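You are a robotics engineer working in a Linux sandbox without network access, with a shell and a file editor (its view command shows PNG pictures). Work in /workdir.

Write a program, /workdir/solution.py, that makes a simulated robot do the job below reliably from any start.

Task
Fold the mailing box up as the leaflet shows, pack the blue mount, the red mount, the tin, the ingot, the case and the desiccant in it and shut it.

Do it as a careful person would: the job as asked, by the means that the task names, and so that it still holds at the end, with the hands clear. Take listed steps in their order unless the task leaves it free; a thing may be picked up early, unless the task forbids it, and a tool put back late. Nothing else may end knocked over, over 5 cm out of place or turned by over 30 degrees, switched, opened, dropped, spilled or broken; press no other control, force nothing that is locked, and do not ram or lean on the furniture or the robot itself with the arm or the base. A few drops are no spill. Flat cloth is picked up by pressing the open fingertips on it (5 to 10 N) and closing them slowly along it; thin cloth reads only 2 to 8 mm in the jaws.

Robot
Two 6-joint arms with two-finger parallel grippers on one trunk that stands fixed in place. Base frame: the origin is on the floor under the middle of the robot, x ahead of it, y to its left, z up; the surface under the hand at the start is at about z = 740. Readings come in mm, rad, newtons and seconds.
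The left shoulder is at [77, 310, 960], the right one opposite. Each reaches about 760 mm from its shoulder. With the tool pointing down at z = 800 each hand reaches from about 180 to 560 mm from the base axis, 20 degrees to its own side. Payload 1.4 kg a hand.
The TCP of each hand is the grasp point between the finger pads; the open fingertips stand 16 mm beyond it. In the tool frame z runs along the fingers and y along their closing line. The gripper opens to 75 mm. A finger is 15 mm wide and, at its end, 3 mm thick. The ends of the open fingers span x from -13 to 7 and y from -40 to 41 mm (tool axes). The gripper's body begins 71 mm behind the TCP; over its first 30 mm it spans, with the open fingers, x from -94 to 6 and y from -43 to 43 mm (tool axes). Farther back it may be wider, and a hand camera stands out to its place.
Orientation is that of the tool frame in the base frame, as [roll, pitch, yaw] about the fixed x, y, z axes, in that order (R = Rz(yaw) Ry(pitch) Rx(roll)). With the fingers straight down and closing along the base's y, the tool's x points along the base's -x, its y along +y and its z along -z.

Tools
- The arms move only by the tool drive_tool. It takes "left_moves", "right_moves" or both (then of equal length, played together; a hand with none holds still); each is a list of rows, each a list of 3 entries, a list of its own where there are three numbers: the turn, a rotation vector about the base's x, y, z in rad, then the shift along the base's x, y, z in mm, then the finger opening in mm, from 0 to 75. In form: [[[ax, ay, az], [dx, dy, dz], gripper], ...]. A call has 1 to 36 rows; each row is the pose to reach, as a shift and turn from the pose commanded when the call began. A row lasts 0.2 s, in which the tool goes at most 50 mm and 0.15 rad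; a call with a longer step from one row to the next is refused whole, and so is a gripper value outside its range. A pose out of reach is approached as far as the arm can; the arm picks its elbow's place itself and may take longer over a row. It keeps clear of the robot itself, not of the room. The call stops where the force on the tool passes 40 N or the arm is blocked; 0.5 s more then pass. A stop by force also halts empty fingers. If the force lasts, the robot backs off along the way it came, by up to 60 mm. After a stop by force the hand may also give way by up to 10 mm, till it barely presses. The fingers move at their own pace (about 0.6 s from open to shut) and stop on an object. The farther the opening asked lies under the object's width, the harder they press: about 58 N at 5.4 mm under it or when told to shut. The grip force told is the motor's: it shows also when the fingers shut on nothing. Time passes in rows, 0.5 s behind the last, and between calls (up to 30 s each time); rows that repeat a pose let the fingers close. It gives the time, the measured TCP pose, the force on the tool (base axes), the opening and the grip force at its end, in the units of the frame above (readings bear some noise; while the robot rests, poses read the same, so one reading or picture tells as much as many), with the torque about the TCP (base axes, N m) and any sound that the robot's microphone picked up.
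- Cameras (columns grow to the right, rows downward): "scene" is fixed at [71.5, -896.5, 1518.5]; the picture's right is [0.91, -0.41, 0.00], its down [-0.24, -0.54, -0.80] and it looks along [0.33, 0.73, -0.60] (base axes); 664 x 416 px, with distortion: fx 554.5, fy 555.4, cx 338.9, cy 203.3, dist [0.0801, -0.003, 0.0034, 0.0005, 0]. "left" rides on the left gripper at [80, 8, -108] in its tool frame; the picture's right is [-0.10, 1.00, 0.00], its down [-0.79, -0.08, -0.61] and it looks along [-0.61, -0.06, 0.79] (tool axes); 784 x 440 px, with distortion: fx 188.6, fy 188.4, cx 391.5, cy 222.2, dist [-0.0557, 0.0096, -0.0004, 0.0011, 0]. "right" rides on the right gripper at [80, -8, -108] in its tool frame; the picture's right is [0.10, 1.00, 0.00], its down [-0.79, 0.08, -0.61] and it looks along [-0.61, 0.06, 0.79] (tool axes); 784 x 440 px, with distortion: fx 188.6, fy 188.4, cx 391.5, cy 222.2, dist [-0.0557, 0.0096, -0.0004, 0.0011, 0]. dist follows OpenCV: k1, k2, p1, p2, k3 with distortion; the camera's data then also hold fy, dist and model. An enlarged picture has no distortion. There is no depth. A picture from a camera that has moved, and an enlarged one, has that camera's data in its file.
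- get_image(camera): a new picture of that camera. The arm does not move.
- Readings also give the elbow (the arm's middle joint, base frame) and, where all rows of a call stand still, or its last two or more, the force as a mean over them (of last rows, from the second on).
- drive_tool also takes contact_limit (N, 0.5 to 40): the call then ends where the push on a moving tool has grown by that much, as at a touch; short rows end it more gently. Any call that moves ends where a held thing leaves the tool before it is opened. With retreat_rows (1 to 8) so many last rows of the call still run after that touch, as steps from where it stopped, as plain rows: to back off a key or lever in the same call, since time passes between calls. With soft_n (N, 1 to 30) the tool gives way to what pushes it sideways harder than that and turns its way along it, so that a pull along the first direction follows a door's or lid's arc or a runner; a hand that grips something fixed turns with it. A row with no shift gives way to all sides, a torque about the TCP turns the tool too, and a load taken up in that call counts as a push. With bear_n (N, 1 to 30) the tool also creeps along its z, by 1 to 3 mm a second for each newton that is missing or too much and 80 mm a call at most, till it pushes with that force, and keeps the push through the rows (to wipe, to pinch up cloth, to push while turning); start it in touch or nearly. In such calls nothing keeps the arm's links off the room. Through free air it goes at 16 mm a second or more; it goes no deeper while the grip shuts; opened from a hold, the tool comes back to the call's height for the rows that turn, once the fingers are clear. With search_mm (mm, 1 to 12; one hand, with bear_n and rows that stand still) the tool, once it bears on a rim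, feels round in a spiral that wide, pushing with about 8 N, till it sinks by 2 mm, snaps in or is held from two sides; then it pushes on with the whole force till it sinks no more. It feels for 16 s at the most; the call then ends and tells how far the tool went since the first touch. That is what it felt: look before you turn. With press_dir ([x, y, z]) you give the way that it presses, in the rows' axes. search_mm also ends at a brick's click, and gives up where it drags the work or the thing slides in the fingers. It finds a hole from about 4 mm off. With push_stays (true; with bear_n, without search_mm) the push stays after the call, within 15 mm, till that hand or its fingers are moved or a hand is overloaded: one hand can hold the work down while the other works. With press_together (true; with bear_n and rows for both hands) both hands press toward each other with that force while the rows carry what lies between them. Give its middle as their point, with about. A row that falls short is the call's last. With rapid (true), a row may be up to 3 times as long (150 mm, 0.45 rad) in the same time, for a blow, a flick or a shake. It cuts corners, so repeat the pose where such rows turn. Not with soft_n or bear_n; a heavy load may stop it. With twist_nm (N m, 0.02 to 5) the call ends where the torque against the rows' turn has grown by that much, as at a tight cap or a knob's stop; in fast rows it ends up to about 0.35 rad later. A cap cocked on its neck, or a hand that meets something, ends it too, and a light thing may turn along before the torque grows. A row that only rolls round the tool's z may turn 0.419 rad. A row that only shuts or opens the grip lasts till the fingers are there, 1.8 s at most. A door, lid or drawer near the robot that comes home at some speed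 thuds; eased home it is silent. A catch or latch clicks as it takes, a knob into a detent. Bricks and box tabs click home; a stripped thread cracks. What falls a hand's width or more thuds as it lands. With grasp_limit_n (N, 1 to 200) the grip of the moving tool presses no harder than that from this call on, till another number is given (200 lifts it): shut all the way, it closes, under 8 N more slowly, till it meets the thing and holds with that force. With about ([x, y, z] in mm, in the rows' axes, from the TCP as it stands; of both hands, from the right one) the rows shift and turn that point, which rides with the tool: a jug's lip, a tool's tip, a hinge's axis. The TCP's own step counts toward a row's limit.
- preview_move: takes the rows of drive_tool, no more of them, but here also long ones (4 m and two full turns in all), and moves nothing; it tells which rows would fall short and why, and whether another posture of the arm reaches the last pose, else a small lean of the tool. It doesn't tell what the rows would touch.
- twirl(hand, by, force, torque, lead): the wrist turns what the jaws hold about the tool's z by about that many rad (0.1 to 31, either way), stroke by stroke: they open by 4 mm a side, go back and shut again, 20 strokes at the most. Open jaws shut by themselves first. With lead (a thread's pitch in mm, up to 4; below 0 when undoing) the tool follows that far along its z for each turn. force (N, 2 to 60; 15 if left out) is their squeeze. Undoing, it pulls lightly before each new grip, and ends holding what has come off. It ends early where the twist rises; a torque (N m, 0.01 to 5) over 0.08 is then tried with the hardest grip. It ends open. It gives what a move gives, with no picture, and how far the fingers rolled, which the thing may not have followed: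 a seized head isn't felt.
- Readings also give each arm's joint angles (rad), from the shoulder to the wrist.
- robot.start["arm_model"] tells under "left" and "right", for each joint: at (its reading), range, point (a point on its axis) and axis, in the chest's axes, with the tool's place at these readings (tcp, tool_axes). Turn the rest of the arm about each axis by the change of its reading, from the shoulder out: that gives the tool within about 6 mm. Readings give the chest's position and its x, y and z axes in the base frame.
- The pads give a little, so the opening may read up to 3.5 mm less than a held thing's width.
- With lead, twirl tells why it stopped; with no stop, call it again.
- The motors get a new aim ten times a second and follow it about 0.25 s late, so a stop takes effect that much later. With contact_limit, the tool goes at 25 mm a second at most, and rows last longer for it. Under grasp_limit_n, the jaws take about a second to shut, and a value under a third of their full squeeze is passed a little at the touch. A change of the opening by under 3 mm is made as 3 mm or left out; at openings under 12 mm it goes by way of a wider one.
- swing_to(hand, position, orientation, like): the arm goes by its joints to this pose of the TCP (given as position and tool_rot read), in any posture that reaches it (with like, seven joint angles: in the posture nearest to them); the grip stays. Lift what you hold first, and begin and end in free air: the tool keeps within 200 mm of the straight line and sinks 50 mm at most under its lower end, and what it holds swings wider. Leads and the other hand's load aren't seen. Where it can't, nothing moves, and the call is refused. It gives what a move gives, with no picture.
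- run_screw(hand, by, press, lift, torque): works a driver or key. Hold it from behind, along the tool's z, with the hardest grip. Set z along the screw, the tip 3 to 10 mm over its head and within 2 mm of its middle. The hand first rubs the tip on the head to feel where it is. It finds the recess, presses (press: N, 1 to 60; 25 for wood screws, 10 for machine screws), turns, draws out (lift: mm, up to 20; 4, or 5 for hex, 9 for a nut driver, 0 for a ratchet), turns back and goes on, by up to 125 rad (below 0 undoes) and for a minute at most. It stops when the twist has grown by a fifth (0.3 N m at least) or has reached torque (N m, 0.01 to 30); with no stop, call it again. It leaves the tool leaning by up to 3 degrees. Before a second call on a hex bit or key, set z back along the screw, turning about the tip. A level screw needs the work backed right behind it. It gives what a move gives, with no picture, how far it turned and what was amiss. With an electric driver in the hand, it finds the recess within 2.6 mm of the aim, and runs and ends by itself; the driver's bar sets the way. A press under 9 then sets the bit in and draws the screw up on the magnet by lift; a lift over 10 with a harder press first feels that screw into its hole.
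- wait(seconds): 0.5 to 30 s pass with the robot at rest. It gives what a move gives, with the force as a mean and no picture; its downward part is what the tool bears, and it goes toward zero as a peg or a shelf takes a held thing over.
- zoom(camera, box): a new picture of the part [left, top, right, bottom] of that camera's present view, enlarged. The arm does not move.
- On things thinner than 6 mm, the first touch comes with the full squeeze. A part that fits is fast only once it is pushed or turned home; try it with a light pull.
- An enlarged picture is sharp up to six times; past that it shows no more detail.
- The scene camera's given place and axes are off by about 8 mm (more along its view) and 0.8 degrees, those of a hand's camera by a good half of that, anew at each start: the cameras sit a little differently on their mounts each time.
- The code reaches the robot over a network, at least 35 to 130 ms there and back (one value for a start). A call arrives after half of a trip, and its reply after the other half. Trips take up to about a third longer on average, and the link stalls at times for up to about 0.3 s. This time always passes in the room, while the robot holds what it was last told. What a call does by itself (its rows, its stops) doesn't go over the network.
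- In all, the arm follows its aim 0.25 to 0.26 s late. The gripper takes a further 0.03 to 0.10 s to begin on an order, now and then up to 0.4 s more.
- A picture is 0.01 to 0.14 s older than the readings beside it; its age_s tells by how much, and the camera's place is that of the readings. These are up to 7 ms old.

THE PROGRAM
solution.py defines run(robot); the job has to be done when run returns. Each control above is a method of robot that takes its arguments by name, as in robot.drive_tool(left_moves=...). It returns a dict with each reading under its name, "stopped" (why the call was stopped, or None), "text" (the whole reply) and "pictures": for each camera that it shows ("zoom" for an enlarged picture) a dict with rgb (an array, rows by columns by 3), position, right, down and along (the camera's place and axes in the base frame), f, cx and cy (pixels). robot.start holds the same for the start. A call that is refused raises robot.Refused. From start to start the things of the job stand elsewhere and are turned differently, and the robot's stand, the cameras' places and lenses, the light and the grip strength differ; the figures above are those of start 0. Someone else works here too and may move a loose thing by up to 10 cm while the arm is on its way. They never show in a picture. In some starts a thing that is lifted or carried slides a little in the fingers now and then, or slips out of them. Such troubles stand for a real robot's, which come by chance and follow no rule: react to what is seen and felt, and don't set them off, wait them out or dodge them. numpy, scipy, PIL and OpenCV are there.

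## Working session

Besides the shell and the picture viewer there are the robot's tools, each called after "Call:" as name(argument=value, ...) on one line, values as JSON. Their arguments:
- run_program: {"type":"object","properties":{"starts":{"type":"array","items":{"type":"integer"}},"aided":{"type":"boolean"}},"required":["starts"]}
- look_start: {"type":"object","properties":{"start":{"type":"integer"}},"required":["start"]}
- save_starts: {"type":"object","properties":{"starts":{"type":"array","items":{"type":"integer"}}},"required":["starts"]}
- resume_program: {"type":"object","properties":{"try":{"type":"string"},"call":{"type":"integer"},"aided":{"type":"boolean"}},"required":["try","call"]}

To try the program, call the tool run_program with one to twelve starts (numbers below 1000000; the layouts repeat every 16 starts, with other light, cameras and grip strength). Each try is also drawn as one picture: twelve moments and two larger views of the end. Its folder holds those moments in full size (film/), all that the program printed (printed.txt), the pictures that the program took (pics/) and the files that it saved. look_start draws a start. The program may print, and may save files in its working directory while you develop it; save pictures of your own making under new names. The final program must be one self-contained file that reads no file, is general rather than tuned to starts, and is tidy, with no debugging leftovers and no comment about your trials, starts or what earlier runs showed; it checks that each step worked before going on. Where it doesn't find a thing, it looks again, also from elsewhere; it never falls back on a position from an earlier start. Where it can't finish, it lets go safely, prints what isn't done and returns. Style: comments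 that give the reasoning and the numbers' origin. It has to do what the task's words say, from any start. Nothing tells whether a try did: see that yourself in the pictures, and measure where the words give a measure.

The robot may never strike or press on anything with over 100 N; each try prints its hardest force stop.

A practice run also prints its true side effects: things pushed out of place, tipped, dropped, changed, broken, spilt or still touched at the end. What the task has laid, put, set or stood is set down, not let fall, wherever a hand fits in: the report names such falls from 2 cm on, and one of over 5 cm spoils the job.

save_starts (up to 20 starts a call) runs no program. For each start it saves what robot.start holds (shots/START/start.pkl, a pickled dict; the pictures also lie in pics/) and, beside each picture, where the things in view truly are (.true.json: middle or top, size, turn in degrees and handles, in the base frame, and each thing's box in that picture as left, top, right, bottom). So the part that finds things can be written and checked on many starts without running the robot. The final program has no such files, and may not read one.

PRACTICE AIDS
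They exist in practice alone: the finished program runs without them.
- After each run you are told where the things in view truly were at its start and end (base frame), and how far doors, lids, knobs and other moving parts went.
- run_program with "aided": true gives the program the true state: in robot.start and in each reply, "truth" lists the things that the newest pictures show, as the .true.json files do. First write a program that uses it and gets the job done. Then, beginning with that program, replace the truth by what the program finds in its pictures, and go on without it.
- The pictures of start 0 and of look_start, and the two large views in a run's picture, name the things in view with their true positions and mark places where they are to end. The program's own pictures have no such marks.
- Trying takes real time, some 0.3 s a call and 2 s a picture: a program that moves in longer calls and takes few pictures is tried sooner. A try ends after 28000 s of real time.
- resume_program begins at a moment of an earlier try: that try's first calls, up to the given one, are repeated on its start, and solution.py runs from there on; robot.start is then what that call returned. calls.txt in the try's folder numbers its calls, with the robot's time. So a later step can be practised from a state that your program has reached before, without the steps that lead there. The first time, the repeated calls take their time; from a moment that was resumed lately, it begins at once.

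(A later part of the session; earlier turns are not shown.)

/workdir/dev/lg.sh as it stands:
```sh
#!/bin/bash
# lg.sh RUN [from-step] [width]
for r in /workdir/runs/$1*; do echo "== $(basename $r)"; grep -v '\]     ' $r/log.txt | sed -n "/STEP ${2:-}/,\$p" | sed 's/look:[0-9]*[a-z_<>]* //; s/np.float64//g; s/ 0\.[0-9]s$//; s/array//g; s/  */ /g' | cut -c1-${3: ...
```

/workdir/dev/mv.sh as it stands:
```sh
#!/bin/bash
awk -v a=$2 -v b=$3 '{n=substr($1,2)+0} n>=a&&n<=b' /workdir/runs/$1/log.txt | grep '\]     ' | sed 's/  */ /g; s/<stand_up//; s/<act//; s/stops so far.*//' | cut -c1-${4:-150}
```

```bash
cd /workdir && bash dev/lg.sh 093_start131 crease 210 | head -16;  bash dev/mv.sh 093_start131 319 365 135
```

```text
== 093_start131
[295 491s] STEP crease_front_wall cpu 17
[319 528s] LOOK True [398.6 124.9 0.6] moved [4.6 4.9 0.6] err [ 8.6 -3.1 -0.4] ev [702.2 762. ] {'front wall': (29, 26.2), 'near front ear': (88, 84.6), 'far front ear': (89, 84.3)} 1.0s
[319 528s] STEP fold_front_wall cpu 18
[368 623s] LOOK True [399.5 125. 0.8] moved [0.9 0.1 0.2] err [ 9.5 -3. -0.2] ev [744.3 818. ] {'front wall': (90, 89.7), 'wall top': (81, 70.2), 'inner wall': (99, 107.4)} 1.1s
[402 688s] LOOK True [397. 110.2 1. ] moved [ -2.5 -14.8 0.1] err [ 9. -1.8 -0. ] ev [762.8 849. ] {'front wall': (54, 51.7), 'wall top': (81, 50.2), 'inner wall': (99, 64.5), 'near front ear': (90, 85.3), 'far
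[431 752s] RAISE the right hand is not where it was sent move:334 press_wall_top:1657 act:1685 repeat:1329
[431 752s] LETGO
[451 780s] LOOK True [377.5 65.2 -6.3] moved [-19.5 -45. -7.3] err [ 8.5 -2.8 -0.3] ev [612.6 751. ] {'inner wall': (99, 91.9), 'near side': (91, 94.6), 'near front ear': (90, 94.1), 'far side': (88, 63.7), 'fa
[463 796s] LOOK False [394. 120. 0.] moved [0. 0. 0.] err [11. 1. 0.] ev [188.6 297. ] {'inner wall': (99, 91.9), 'near side': (91, 94.3), 'near front ear': (90, 94.0), 'far side': (88, 63.7), 'far front ear': 
[469 803s] LOOK False [394. 120. 0.] moved [0. 0. 0.] err [11. 1. 0.] ev [405.9 639. ] {'inner wall': (99, 91.9), 'near side': (91, 94.3), 'near front ear': (90, 94.0), 'far side': (88, 63.7), 'far front ear': 
[475 811s] LOOK False [394. 120. 0.] moved [0. 0. 0.] err [11. 1. 0.] ev [644.7 973. ] {'inner wall': (99, 91.9), 'near side': (91, 94.3), 'near front ear': (90, 94.0), 'far side': (88, 63.7), 'far front ear': 
[475 811s] RAISE the box is not to be made out repeat:1334 bring:1369 act:1666 repeat:1329
[475 811s] LETGO
[488 828s] LOOK True [392.6 115.8 -0.1] moved [-1.4 -4.2 -0.1] err [ 9.6 -3.2 -0.1] ev [618.2 802. ] {'front wall': (14, 14.1), 'inner wall': (99, 91.9), 'near front ear': (90, 94.0), 'far side': (88, 63.7), 'f
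[531 915s] LOOK True [400. 114.5 1.5] moved [ 7.4 -1.3 1.6] err [ 9. -2.5 0.5] ev [566.2 622. ] {'front wall': (56, 13.9), 'wall top': (81, 54.9), 'inner wall': (99, 64.4), 'near front ear': (90, 94.0), 'far fr
[320 533s] hold:1495 l tip [ 1. 63.2 80.7] lag [1. 3.2 1.3] o 0.0 F [0.4, 0.4, 1.5] m 42 
[321 534s] hold:1495 l tip [ 0.1 61.4 19.4] lag [0.1 1.4 1.4] o 0.0 F [0.6, 0.7, 2.0] m 53 
[322 537s] hold:1496 l tip [ 1.9 64.6 1.8] lag [ 1.9 4.6 -1.2] o 0.0 F [0.6, 1.5, 18.7] m 54 
[323 539s] roll_front_wall:1628 r tip [ 1.5 -209.6 83.1] lag [ 1.4 -3.2 3.7] o 4.0 F [-1.8, -1.7, 2.2] m 60 
[324 540s] roll_front_wall:1628 r tip [ 2.6 -207.7 31. ] lag [ 2.4 -1.3 4.3] o 4.0 F [0.7, 0.6, 1.3] m 62 
[325 545s] follow:1622<roll_front_wall r tip [ 1.2 -102.7 86.1] lag [0.8 7.3 2.3] o 45.4 F [-1.8, -3.7, -1.7] m 38 
[326 546s] follow:1622<roll_front_wall r tip [ 0.1 -91.9 84.2] lag [-0.2 6.3 1.2] o 45.4 F [-3.7, -6.5, 3.0] m 33 
[327 548s] follow:1622<roll_front_wall r tip [ -0.1 -86.7 81.6] lag [-0.4 3.7 2.4] o 45.4 F [-2.4, -5.2, 3.1] m 32 
[328 549s] follow:1622<roll_front_wall r tip [ 0.4 -78.3 74. ] lag [0.2 3.1 2.2] o 45.4 F [-1.7, -2.4, 4.7] m 32 
[329 551s] follow:1622<roll_front_wall r tip [ 0.4 -72.3 63.4] lag [0.1 2.3 1.6] o 45.7 F [0.8, -0.7, 5.8] m 31 
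[330 552s] follow:1622<roll_front_wall r tip [ 2. -71.2 50.8] lag [1.7 0. 0.4] o 45.7 F [0.2, 0.4, 5.2] m 32 
[331 554s] follow:1622<roll_front_wall r tip [ 0.8 -72.8 37. ] lag [ 0.8 -0.8 -6. ] o 45.7 F [-2.5, -1.6, 4.0] m 24 
[332 556s] follow:1622<roll_front_wall r tip [ -0.7 -77.6 21.1] lag [ -0.7 -4.6 -14.9] o 42.8 F [0.4, 1.3, 6.7] m 26 
[333 557s] follow:1622<roll_front_wall r tip [ -2.7 -79.4 1.3] lag [ -2.7 -3.9 -26.7] o 37.1 F [0.5, 0.7, 4.3] m 29 
[334 560s] roll_front_wall:1639 r tip [ -2.9 -81.5 1.6] lag [-2.9 1.5 -4.4] o 8.6 F [-1.7, -0.6, 4.2] m 31 
[335 561s] roll_front_wall:1640 r tip [ -3.5 -82.5 12.6] lag [-3.5 0.5 -7.4] o 25.6 F [-1.1, -1.4, -2.2] m 31 
[336 563s] seat_tabs:1646 r tip [ -2.4 -81.6 16.2] lag [-2.4 1.4 -3.8] o 8.6 F [-0.8, -0.2, 0.5] m 31 
[337 568s] seat_tabs:1647 r tip [ -1.8 -82.5 14.3] lag [-1.8 0.5 7.3] o 8.6 F [-0.7, 0.1, 12.9] m 31 
[338 569s] seat_tabs:1648 r tip [ -1.9 -81. 17. ] lag [-0.1 1.5 2.6] o 8.6 F [8.8, 8.1, -0.9] m 31 
[339 571s] seat_tabs:1649 r tip [ -1.8 -81.5 16.5] lag [-0. 1.1 2.2] o 24.8 F [0.6, 0.8, 0.4] m 31 
[340 572s] seat_tabs:1650 r tip [ -3.1 -82.4 75.5] lag [-3.1 0.6 -4.5] o 24.8 F [0.9, 2.2, -2.7] m 23 
[341 573s] unhold:1500 l tip [-0.2 62.8 28.8] lag [-1.6 -1.1 -2.8] o 0.0 F [0.9, 1.4, -2.6] m 51 
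[342 574s] rest:901 l tip [-2. 62.9 74.9] lag [-3.4 -1. -3.7] o 0.0 F [5.5, 1.6, -3.6] m 43 
[343 577s] rest:901 l tip [-64.4 323.3 207.2] lag [ 0.9 -2.5 -2.8] o 74.5 F [-3.6, -4.5, -3.0] m 10 
[344 580s] press_wall_top:1656 r tip [ 1. -84.9 74.9] lag [ 1. -2.9 -3.8] o 49.7 F [-0.9, -0.9, -1.0] m 27 
[345 581s] press_wall_top:1656 r tip [ 2.7 -82.5 64.4] lag [ 2.7 -0.5 2.4] o 49.7 F [2.8, 2.1, 1.7] m 31 
[346 584s] press_wall_top:1657 r tip [ -4.7 -83.6 48.6] lag [-4.7 -1.6 -3.4] o 49.7 F [2.3, 0.5, 19.6] m 32 
[347 586s] press_wall_top:1658 r tip [ 0.1 -83.4 81.8] lag [ 0.1 -1.4 -5.2] o 49.7 F [2.4, 1.8, -2.1] m 26 
[348 587s] press_wall_top:1656 r tip [-50.8 -83.9 74.7] lag [-0.7 -1.9 -3.9] o 49.7 F [5.3, 6.2, -0.6] m 34 
[349 588s] press_wall_top:1656 r tip [-49.2 -81.6 65.2] lag [0.8 0.4 3.3] o 49.7 F [0.4, -0.5, 0.8] m 37 
[350 591s] press_wall_top:1657 r tip [-54.2 -83.3 49.8] lag [-4.2 -1.3 -2.2] o 49.7 F [0.9, -0.4, 19.6] m 39 
[351 592s] press_wall_top:1658 r tip [-52.3 -82.1 81.9] lag [-2.3 -0.1 -5.1] o 49.7 F [6.1, 8.4, -1.2] m 33 
[352 594s] press_wall_top:1656 r tip [ 49.1 -81.3 80.5] lag [-0.9 0.7 1.9] o 49.7 F [-12.1, -10.9, -2.5] m 6 
[353 595s] press_wall_top:1656 r tip [ 50.3 -80.6 66. ] lag [0.3 1.4 4. ] o 49.7 F [1.1, 1.8, 2.5] m 8 
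[354 598s] press_wall_top:1657 r tip [ 44.4 -79.9 49.9] lag [-5.6 2.1 -2.1] o 49.7 F [2.0, 0.4, 21.2] m 10 
[355 600s] press_wall_top:1658 r tip [ 49.1 -82.7 83.5] lag [-0.9 -0.7 -3.5] o 49.7 F [-4.3, -4.0, -2.0] m 5 
[356 605s] rest:901<look r tip [ -71.5 -421.9 209.2] lag [ 1.5 2.2 -0.8] o 74.9 F [5.5, 0.0, 1.8] m 13 
[357 610s] look:927<repeat l tip [-68.2 19.9 126.8] lag [ 1.8 -0.2 1.8] o 74.5 F [0.7, 0.4, 1.6] m 29 
[360 613s] look:927<repeat l tip [105.6 18.2 125.6] lag [-1. -2. 0.6] o 74.5 F [-10.4, 3.8, -2.5] m 32 
[363 617s] look:927<repeat l tip [-37.7 168.8 123. ] lag [ 2.3 -1.2 -2. ] o 74.5 F [5.6, -0.1, -0.7] m 30 
```

```bash
cd /workdir; ls; wc -l src/*.py; cat dev/cfg.py; cat src/a_core.py
```

```text
dev
old
pics
runs
shots
solution.py
src
start0
tmp
  381 src/a_core.py
  142 src/b_box.py
  158 src/c_sight.py
  136 src/d_things.py
  246 src/e_job.py
  229 src/f_carry.py
  238 src/g_fold.py
  345 src/h_steps.py
   30 src/z_run.py
 1905 total
FILM=[]
TOL=8
NEXT='end'
CAMS=[]
def steps(m,S,first): return S[first:]
import contextlib
import itertools

import cv2
import numpy as np
from scipy.spatial.transform import Rotation

# Units: mm, N and degrees; only joint angles and rotation vectors are in rad. Poses are 4 x 4.
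X, Y, Z = np.eye(3)
TABLE = 740.0
TIP = np.array([-1.0, 0.0, 16.0])  # middle of the fingertips, in the tool frame


class Failed(Exception):
    """A step did not do what it should."""


# ---------------------------------------------------------------- geometry

def sin(degrees):
    return np.sin(np.radians(degrees))


def cos(degrees):
    return np.cos(np.radians(degrees))


def unit(v):
    return v / np.linalg.norm(v, axis=-1, keepdims=True)


def spin(vector):
    """The matrix of a rotation vector."""
    return cv2.Rodrigues(np.asarray(vector, float))[0]


def spin_of(R):
    return Rotation.from_matrix(R).as_rotvec()


def turn(axis, degrees):
    return spin(np.radians(degrees) * np.asarray(axis, float))


def rigid(R=None, p=(0, 0, 0)):
    M = np.eye(4)
    if R is not None:
        M[:3, :3] = R
    M[:3, 3] = p
    return M


def shift(x, y, z):
    return rigid(None, (x, y, z))


def about(point, R):
    return rigid(R, point - R @ point)


def inv(M):
    return rigid(M[:3, :3].T, -M[:3, :3].T @ M[:3, 3])


def apply(M, points):
    return np.asarray(points, float) @ M[:3, :3].T + M[:3, 3]


def nudge(six):
    """A small pose change from three turns (degrees) and three shifts."""
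    return rigid(spin(np.radians(six[:3])), six[3:6])


def nudge_of(M):
    return np.r_[np.degrees(spin_of(M[:3, :3])), M[:3, 3]]


def on_table(x, y, yaw=0.0):
    return rigid(turn(Z, yaw), (x, y, TABLE))


def heading(v):
    return np.degrees(np.arctan2(v[1], v[0]))


def wrap(degrees, period=360):
    return (degrees + period / 2) % period - period / 2


def pointing(along, x_axis):
    """The tool's orientation from the direction of its fingers and of its x axis."""
    return np.column_stack([x_axis, np.cross(along, x_axis), along])


def upright(camera_side, lean=0.0, lean_side=0.0):
    """Fingers down and the camera toward one heading, then the wrist leant toward another."""
    down = pointing(-Z, np.array([cos(camera_side), sin(camera_side), 0]))
    return turn([-sin(lean_side), cos(lean_side), 0], lean) @ down


def put(R, place, point=TIP):
    """The tool pose that has this orientation and brings a point of the tool to a place."""
    return rigid(R, np.asarray(place, float) - R @ point)


def finger(offset):
    """The tip of the finger that stands this far along the closing line."""
    return TIP + offset * Y


def between(A, B, t, point=TIP):
    R = spin(t * spin_of(B[:3, :3] @ A[:3, :3].T)) @ A[:3, :3]
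    return put(R, (1 - t) * apply(A, point) + t * apply(B, point), point)


def gap(A, B):
    """How far two poses lie apart, in mm and in rad."""
    return np.linalg.norm(B[:3, 3] - A[:3, 3]), np.linalg.norm(spin_of(B[:3, :3] @ A[:3, :3].T))


# ---------------------------------------------------------------- the arms

JOINTS = [0, 1, 3, 4, 5, 6]  # the third of the seven listed joints does not move
# Joint stiffness in N m/rad, from how far the tool trails its command under a known force.
STIFFNESS = np.array([80.0, 80.0, 80.0, 10.0, 10.0, 10.0])
# Mean and spread of `Arm.errors` on this make of arm, measured with the hand cameras.
USUAL_ERRORS = np.r_[np.zeros(6), 0.04, 0.07, 0.45, 0.75, 0, -1.2, np.zeros(10)]
ERROR_SPREAD = np.r_[0.7, 1, 1, 2, 2, 2, 0.05, 0.08, 0.15, 0.25, 0.3, 0.5, 0.1, 14, 6, 5, [0.4] * 3, [5] * 3]
ELBOW = 0.55  # at 0.25 rad the arm is straight; near that it wobbles and reads false forces
PLAY = np.radians(0.12)  # the first joint trails its reading by this much


def camera_pose(picture):
    axes = np.array([picture['right'], picture['down'], picture['along']]).T
    return rigid(Rotation.from_matrix(axes).as_matrix(), picture['position'])


class Arm:
    """One arm: its kinematics, its errors and the command that it was last given.

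    The readings lie some degrees off the truth. `errors` holds what explains that: the offsets
    of the six joints, the sag of four of them per N m, and small shifts of the arm's base and
    of its camera. All poses that go in or out are true ones.
    """

    def __init__(self, name, start):
        model = start['arm_model'][name]
        chest = rigid(None, (0, 0, round(start['chest position'][2])))
        self.name = name
        self.zero = np.array(model['at'])[JOINTS]
        self.low, self.high = np.array(model['range'])[JOINTS].T
        self.low[2] = ELBOW
        self.points = apply(chest, model['point'])[JOINTS]
        self.axes = unit(np.array(model['axis'])[JOINTS])
        self.tool = chest @ rigid(Rotation.from_matrix(np.array(model['tool_axes']).T).as_matrix(),
                                  model['tcp'])
        self.errors = USUAL_ERRORS.copy()
        self.joints = self.zero
        self.opening = start[name + '_opening']  # the opening last asked for
        self.read(start)
        self.mount = inv(self.reading) @ camera_pose(start['pictures'][name])
        self.bias = np.zeros(6)  # how far the joints' commands lie beyond their aim
        self.give_in()
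        self.unsure = False  # whether the command is known only roughly

    def read(self, reply):
        R = Rotation.from_euler('xyz', reply[self.name + '_tool_rot']).as_matrix()
        self.reading = rigid(R, reply[self.name + '_position'])
        joints = np.array(reply[self.name + '_joint angles'])[JOINTS]
        joints[0] = np.clip(self.joints[0], joints[0] - PLAY, joints[0] + PLAY)
        self.joints = joints
        self.width = reply[self.name + '_opening']

    def give_in(self):
        """After a move that fell short, the aim lies about where the tool is."""
        self.command = self.chain(self.joints + self.bias)[0] if self.bias.any() else self.reading
        self.aim, self.unsure = self.joints, True

    def chain(self, q):
        """The tool pose that these joint angles give, with each joint's point and axis."""
        M, points, axes = np.eye(4), [], []
        for point, axis, angle in zip(self.points, self.axes, q - self.zero):
            points.append(apply(M, point))
            axes.append(M[:3, :3] @ axis)
            M = M @ about(point, spin(axis * angle))
        return M @ self.tool, np.array(points), np.array(axes)

    def bend(self, q, errors):
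        """What the true joint angles have over their readings."""
        M, points, axes = self.chain(q)
        # Rough masses in kg of upper arm, forearm, wrist and hand, and the joints that bear each.
        loads = ((1.5, points[1:3].mean(0), 2), (1.0, points[2:4].mean(0), 3),
                 (0.4, points[4], 4), (0.9, apply(M, (-44, 0, -100)), 6))
        torque = np.zeros(6)
        for mass, place, n in loads:
            torque[:n] -= 9.81e-3 * mass * (np.cross(axes[:n], place - points[:n]))[:, 2]
        return np.radians(errors[:6] + np.r_[0, errors[6:10], 0] * torque)

    def pose(self, q=None, errors=None):
        """The true pose of the tool at these readings, by default the present ones."""
        q = self.joints if q is None else q
        errors = self.errors if errors is None else errors
        base = rigid(None, self.points[1])
        return base @ nudge(errors[10:16]) @ inv(base) @ self.chain(q + self.bend(q, errors))[0]

    def eye(self, q=None, errors=None):
        errors = self.errors if errors is None else errors
        return self.pose(q, errors) @ self.mount @ nudge(errors[16:])

    def solve(self, goal, q=None):
        """The readings that bring the tool to a true pose, and by how many mm they miss it.

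        At a joint's end the fingertips' place goes before the tool's direction: a turn of 1 rad
        counts as 100 mm.
        """
        if q is None:  # elbow up, facing the goal
            facing = heading(goal[:3, 3] - self.points[0])
            roll = wrap(facing + 180 - heading(goal[:3, 0]))
            q = np.radians([facing * self.axes[0, 2], 45, 75, 60, 90, roll * self.axes[0, 2]])
        low, high = self.low + 0.015, self.high - 0.015
        q = np.clip(q, low, high)
        base = rigid(None, self.points[1])
        goal = base @ inv(nudge(self.errors[10:16])) @ inv(base) @ goal
        bend, step = self.bend(q, self.errors), np.zeros(6)
        for _ in range(40):
            if np.abs(step).max() > 0.02:
                bend = self.bend(q, self.errors)
            M, points, axes = self.chain(q + bend)
            tip = apply(M, TIP)
            miss = np.r_[apply(goal, TIP) - tip, 100 * spin_of(goal[:3, :3] @ M[:3, :3].T)]
            J = np.vstack([np.cross(axes, tip - points).T, 100 * axes.T])
            pull = J.T @ miss
            J[:, ((q <= low) & (pull < 0)) | ((q >= high) & (pull > 0))] = 0
            step = np.linalg.solve(J.T @ J + 20 * np.eye(6), J.T @ miss)
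            if np.abs(step).max() < 2e-4:
                break
            q = np.clip(q + step * min(1, 0.4 / np.abs(step).max()), low, high)
        return q, np.linalg.norm(miss)

    def spring(self, q, force, point):
        """How far the joints' commands have to lie beyond q to push with this force."""
        M, points, axes = self.chain(q)
        return np.cross(axes, apply(M, point) - points) @ force / 1000 / STIFFNESS

    def lag(self):
        """How far the tool is from its aim; in free air, friction makes that 12 mm at most."""
        return gap(self.chain(self.aim)[0], self.chain(self.joints)[0])[0]

    def margin(self, q):
        return np.degrees(min((q - self.low).min(), (self.high - q).min()))


def lines_with(words, reply):
    return ''.join(line for line in reply['text'].splitlines() if words in line)


class Rig:
    """The robot, moved by true poses. Those of `move` are given in the frame `self.frame`."""

    def __init__(self, robot):
        self.robot = robot
        self.left, self.right = Arm('left', robot.start), Arm('right', robot.start)
        self.frame = np.eye(4)
        self.heard = ''

    def call(self, name, **arguments):
        try:
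            reply = getattr(self.robot, name)(**arguments)
        except self.robot.Refused as refusal:
            raise Failed(f'{name} was refused: {refusal}') from None
        if 'left_position' in reply:
            self.left.read(reply)
            self.right.read(reply)
        self.heard += lines_with('heard', reply)
        return reply

    def wait(self, seconds):
        self.call('wait', seconds=seconds)

    def play(self, arm, rows, **options):
        """Drives through rows of (joint aim, joint bias, opening)."""
        for first in range(0, len(rows), 36):
            moves, start = [], arm.command
            for arm.aim, arm.bias, arm.opening in rows[first:first + 36]:
                arm.command = arm.chain(np.clip(arm.aim + arm.bias, arm.low + 0.01, arm.high - 0.01))[0]
                moves.append([spin_of(arm.command[:3, :3] @ start[:3, :3].T).tolist(),
                              (arm.command[:3, 3] - start[:3, 3]).tolist(),
                              float(np.clip(arm.opening, 0, 75))])
            reply = self.call('drive_tool', **{arm.name + '_moves': moves}, **options)
            trouble = reply['stopped'] or lines_with('hand out of reach', reply)
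            astray = arm.lag() > 50
            if trouble or astray:
                arm.bias = arm.bias * (not reply['stopped'] and not astray)  # these end a push
                arm.give_in()
                self.left.unsure = self.right.unsure = True
                raise Failed(trouble or f'the {arm.name} hand is not where it was sent')

    @staticmethod
    def rows(arm, knots, mm, rad):
        """Cuts the way between knots of (aim, bias, opening) into rows of at most mm and rad."""
        rows = []
        for a, b in zip(knots, knots[1:]):
            far, angle = gap(arm.chain(a[0] + a[1])[0], arm.chain(b[0] + b[1])[0])
            n = int(max(far / mm, angle / rad)) + 1
            rows += [[u + (v - u) * (i + 1) / n for u, v in zip(a, b)] for i in range(n)]
        return rows

    def move(self, arm, poses, opening=None, push=None, point=TIP, mm=35, rad=0.12, rest=0,
             slack=20, **options):
        """Leads the fingertips along straight lines through one pose or several.

        The joints are soft, so a force is made by commanding beyond the pose: `push` is that
        force at `point`. It and `opening` are one for all poses or a list with one for each.
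        """
        poses = poses if isinstance(poses, list) else [poses]
        pushes = push if isinstance(push, list) else [push] * len(poses)
        openings = opening if isinstance(opening, list) else [opening] * len(poses)
        at_once = opening is not None and not isinstance(opening, list)
        knots = [(arm.aim, arm.bias, opening if at_once else arm.opening)]
        here = arm.pose(arm.aim)
        for pose, force, width in zip(poses, pushes, openings):
            goal, (q, bias, was) = self.frame @ pose, knots[-1]
            far, angle = gap(here, goal)
            n = int(max(far / mm, angle / rad)) + 1
            force = np.zeros(3) if force is None else self.frame[:3, :3] @ np.array(force, float)
            for t in np.arange(1, n + 1) / n:
                q, miss = arm.solve(between(here, goal, t, point), q)
                if miss > slack:
                    raise Failed(f'a pose is out of the {arm.name} arm\'s reach')
                knots.append((q, (1 - t) * bias + t * arm.spring(q, force, point),
                              was if width is None else was + t * (width - was)))
            here = goal
        rows = self.rows(arm, knots, min(1.2 * mm, 46), min(1.2 * rad, 0.14))
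        self.play(arm, rows + rows[-1:] * rest, **options)

    def steer(self, arm, pose, times=1):
        """Brings the tool to a pose against an unknown load: what it lacks is added to the command."""
        for _ in range(times):
            q = arm.solve(self.frame @ pose, arm.aim)[0]
            bias = arm.bias + arm.aim - arm.joints
            self.play(arm, self.rows(arm, [(arm.aim, arm.bias, arm.opening), (q, bias, arm.opening)],
                                     6, 0.05))

    def grip(self, arm, opening, rest=2, **options):
        self.play(arm, [(arm.aim, arm.bias, opening)] * (1 + rest), **options)

    def swing(self, arm, goal, opening=None):
        """Goes through free air to a pose of the base frame, by the joints, so that none wraps."""
        q, miss = arm.solve(goal)
        if miss > 60:
            raise Failed(f'a pose is out of the {arm.name} arm\'s reach')
        opening = arm.opening if opening is None else opening
        start, knots = arm.aim, [(arm.aim, arm.bias, opening)]
        floor = min(apply(arm.pose(start), TIP)[2], apply(goal, TIP)[2])
        n = int(np.abs(q - start).max() / 0.1) + 1
        for t in np.arange(1, n + 1) / n:
            way = start + t * (q - start)
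            pose = arm.pose(way)
            dip = floor - apply(pose, TIP)[2]
            if dip > 2:
                way = arm.solve(shift(0, 0, dip) @ pose, way)[0]
            knots.append((way, np.zeros(6), opening))
        self.play(arm, self.rows(arm, knots, 44, 0.135))
        arm.unsure = arm.unsure or arm.lag() > 18

    def recover(self, arm):
        """Rows count from the last command, which is not known after a stop: this sets it anew."""
        arm.bias = np.zeros(6)
        arm.give_in()
        with contextlib.suppress(Failed):
            reply = self.call('swing_to', hand=arm.name, position=arm.command[:3, 3].tolist(),
                              orientation=Rotation.from_matrix(arm.command[:3, :3]).as_euler('xyz').tolist(),
                              like=np.insert(arm.aim, 2, 0).tolist())
            arm.unsure = bool(reply['stopped'])

    def where(self, arm):
        """The true pose of the tool in `self.frame`."""
        return inv(self.frame) @ arm.pose()

    def tip(self, arm, point=TIP):
        return apply(self.where(arm), point)
```

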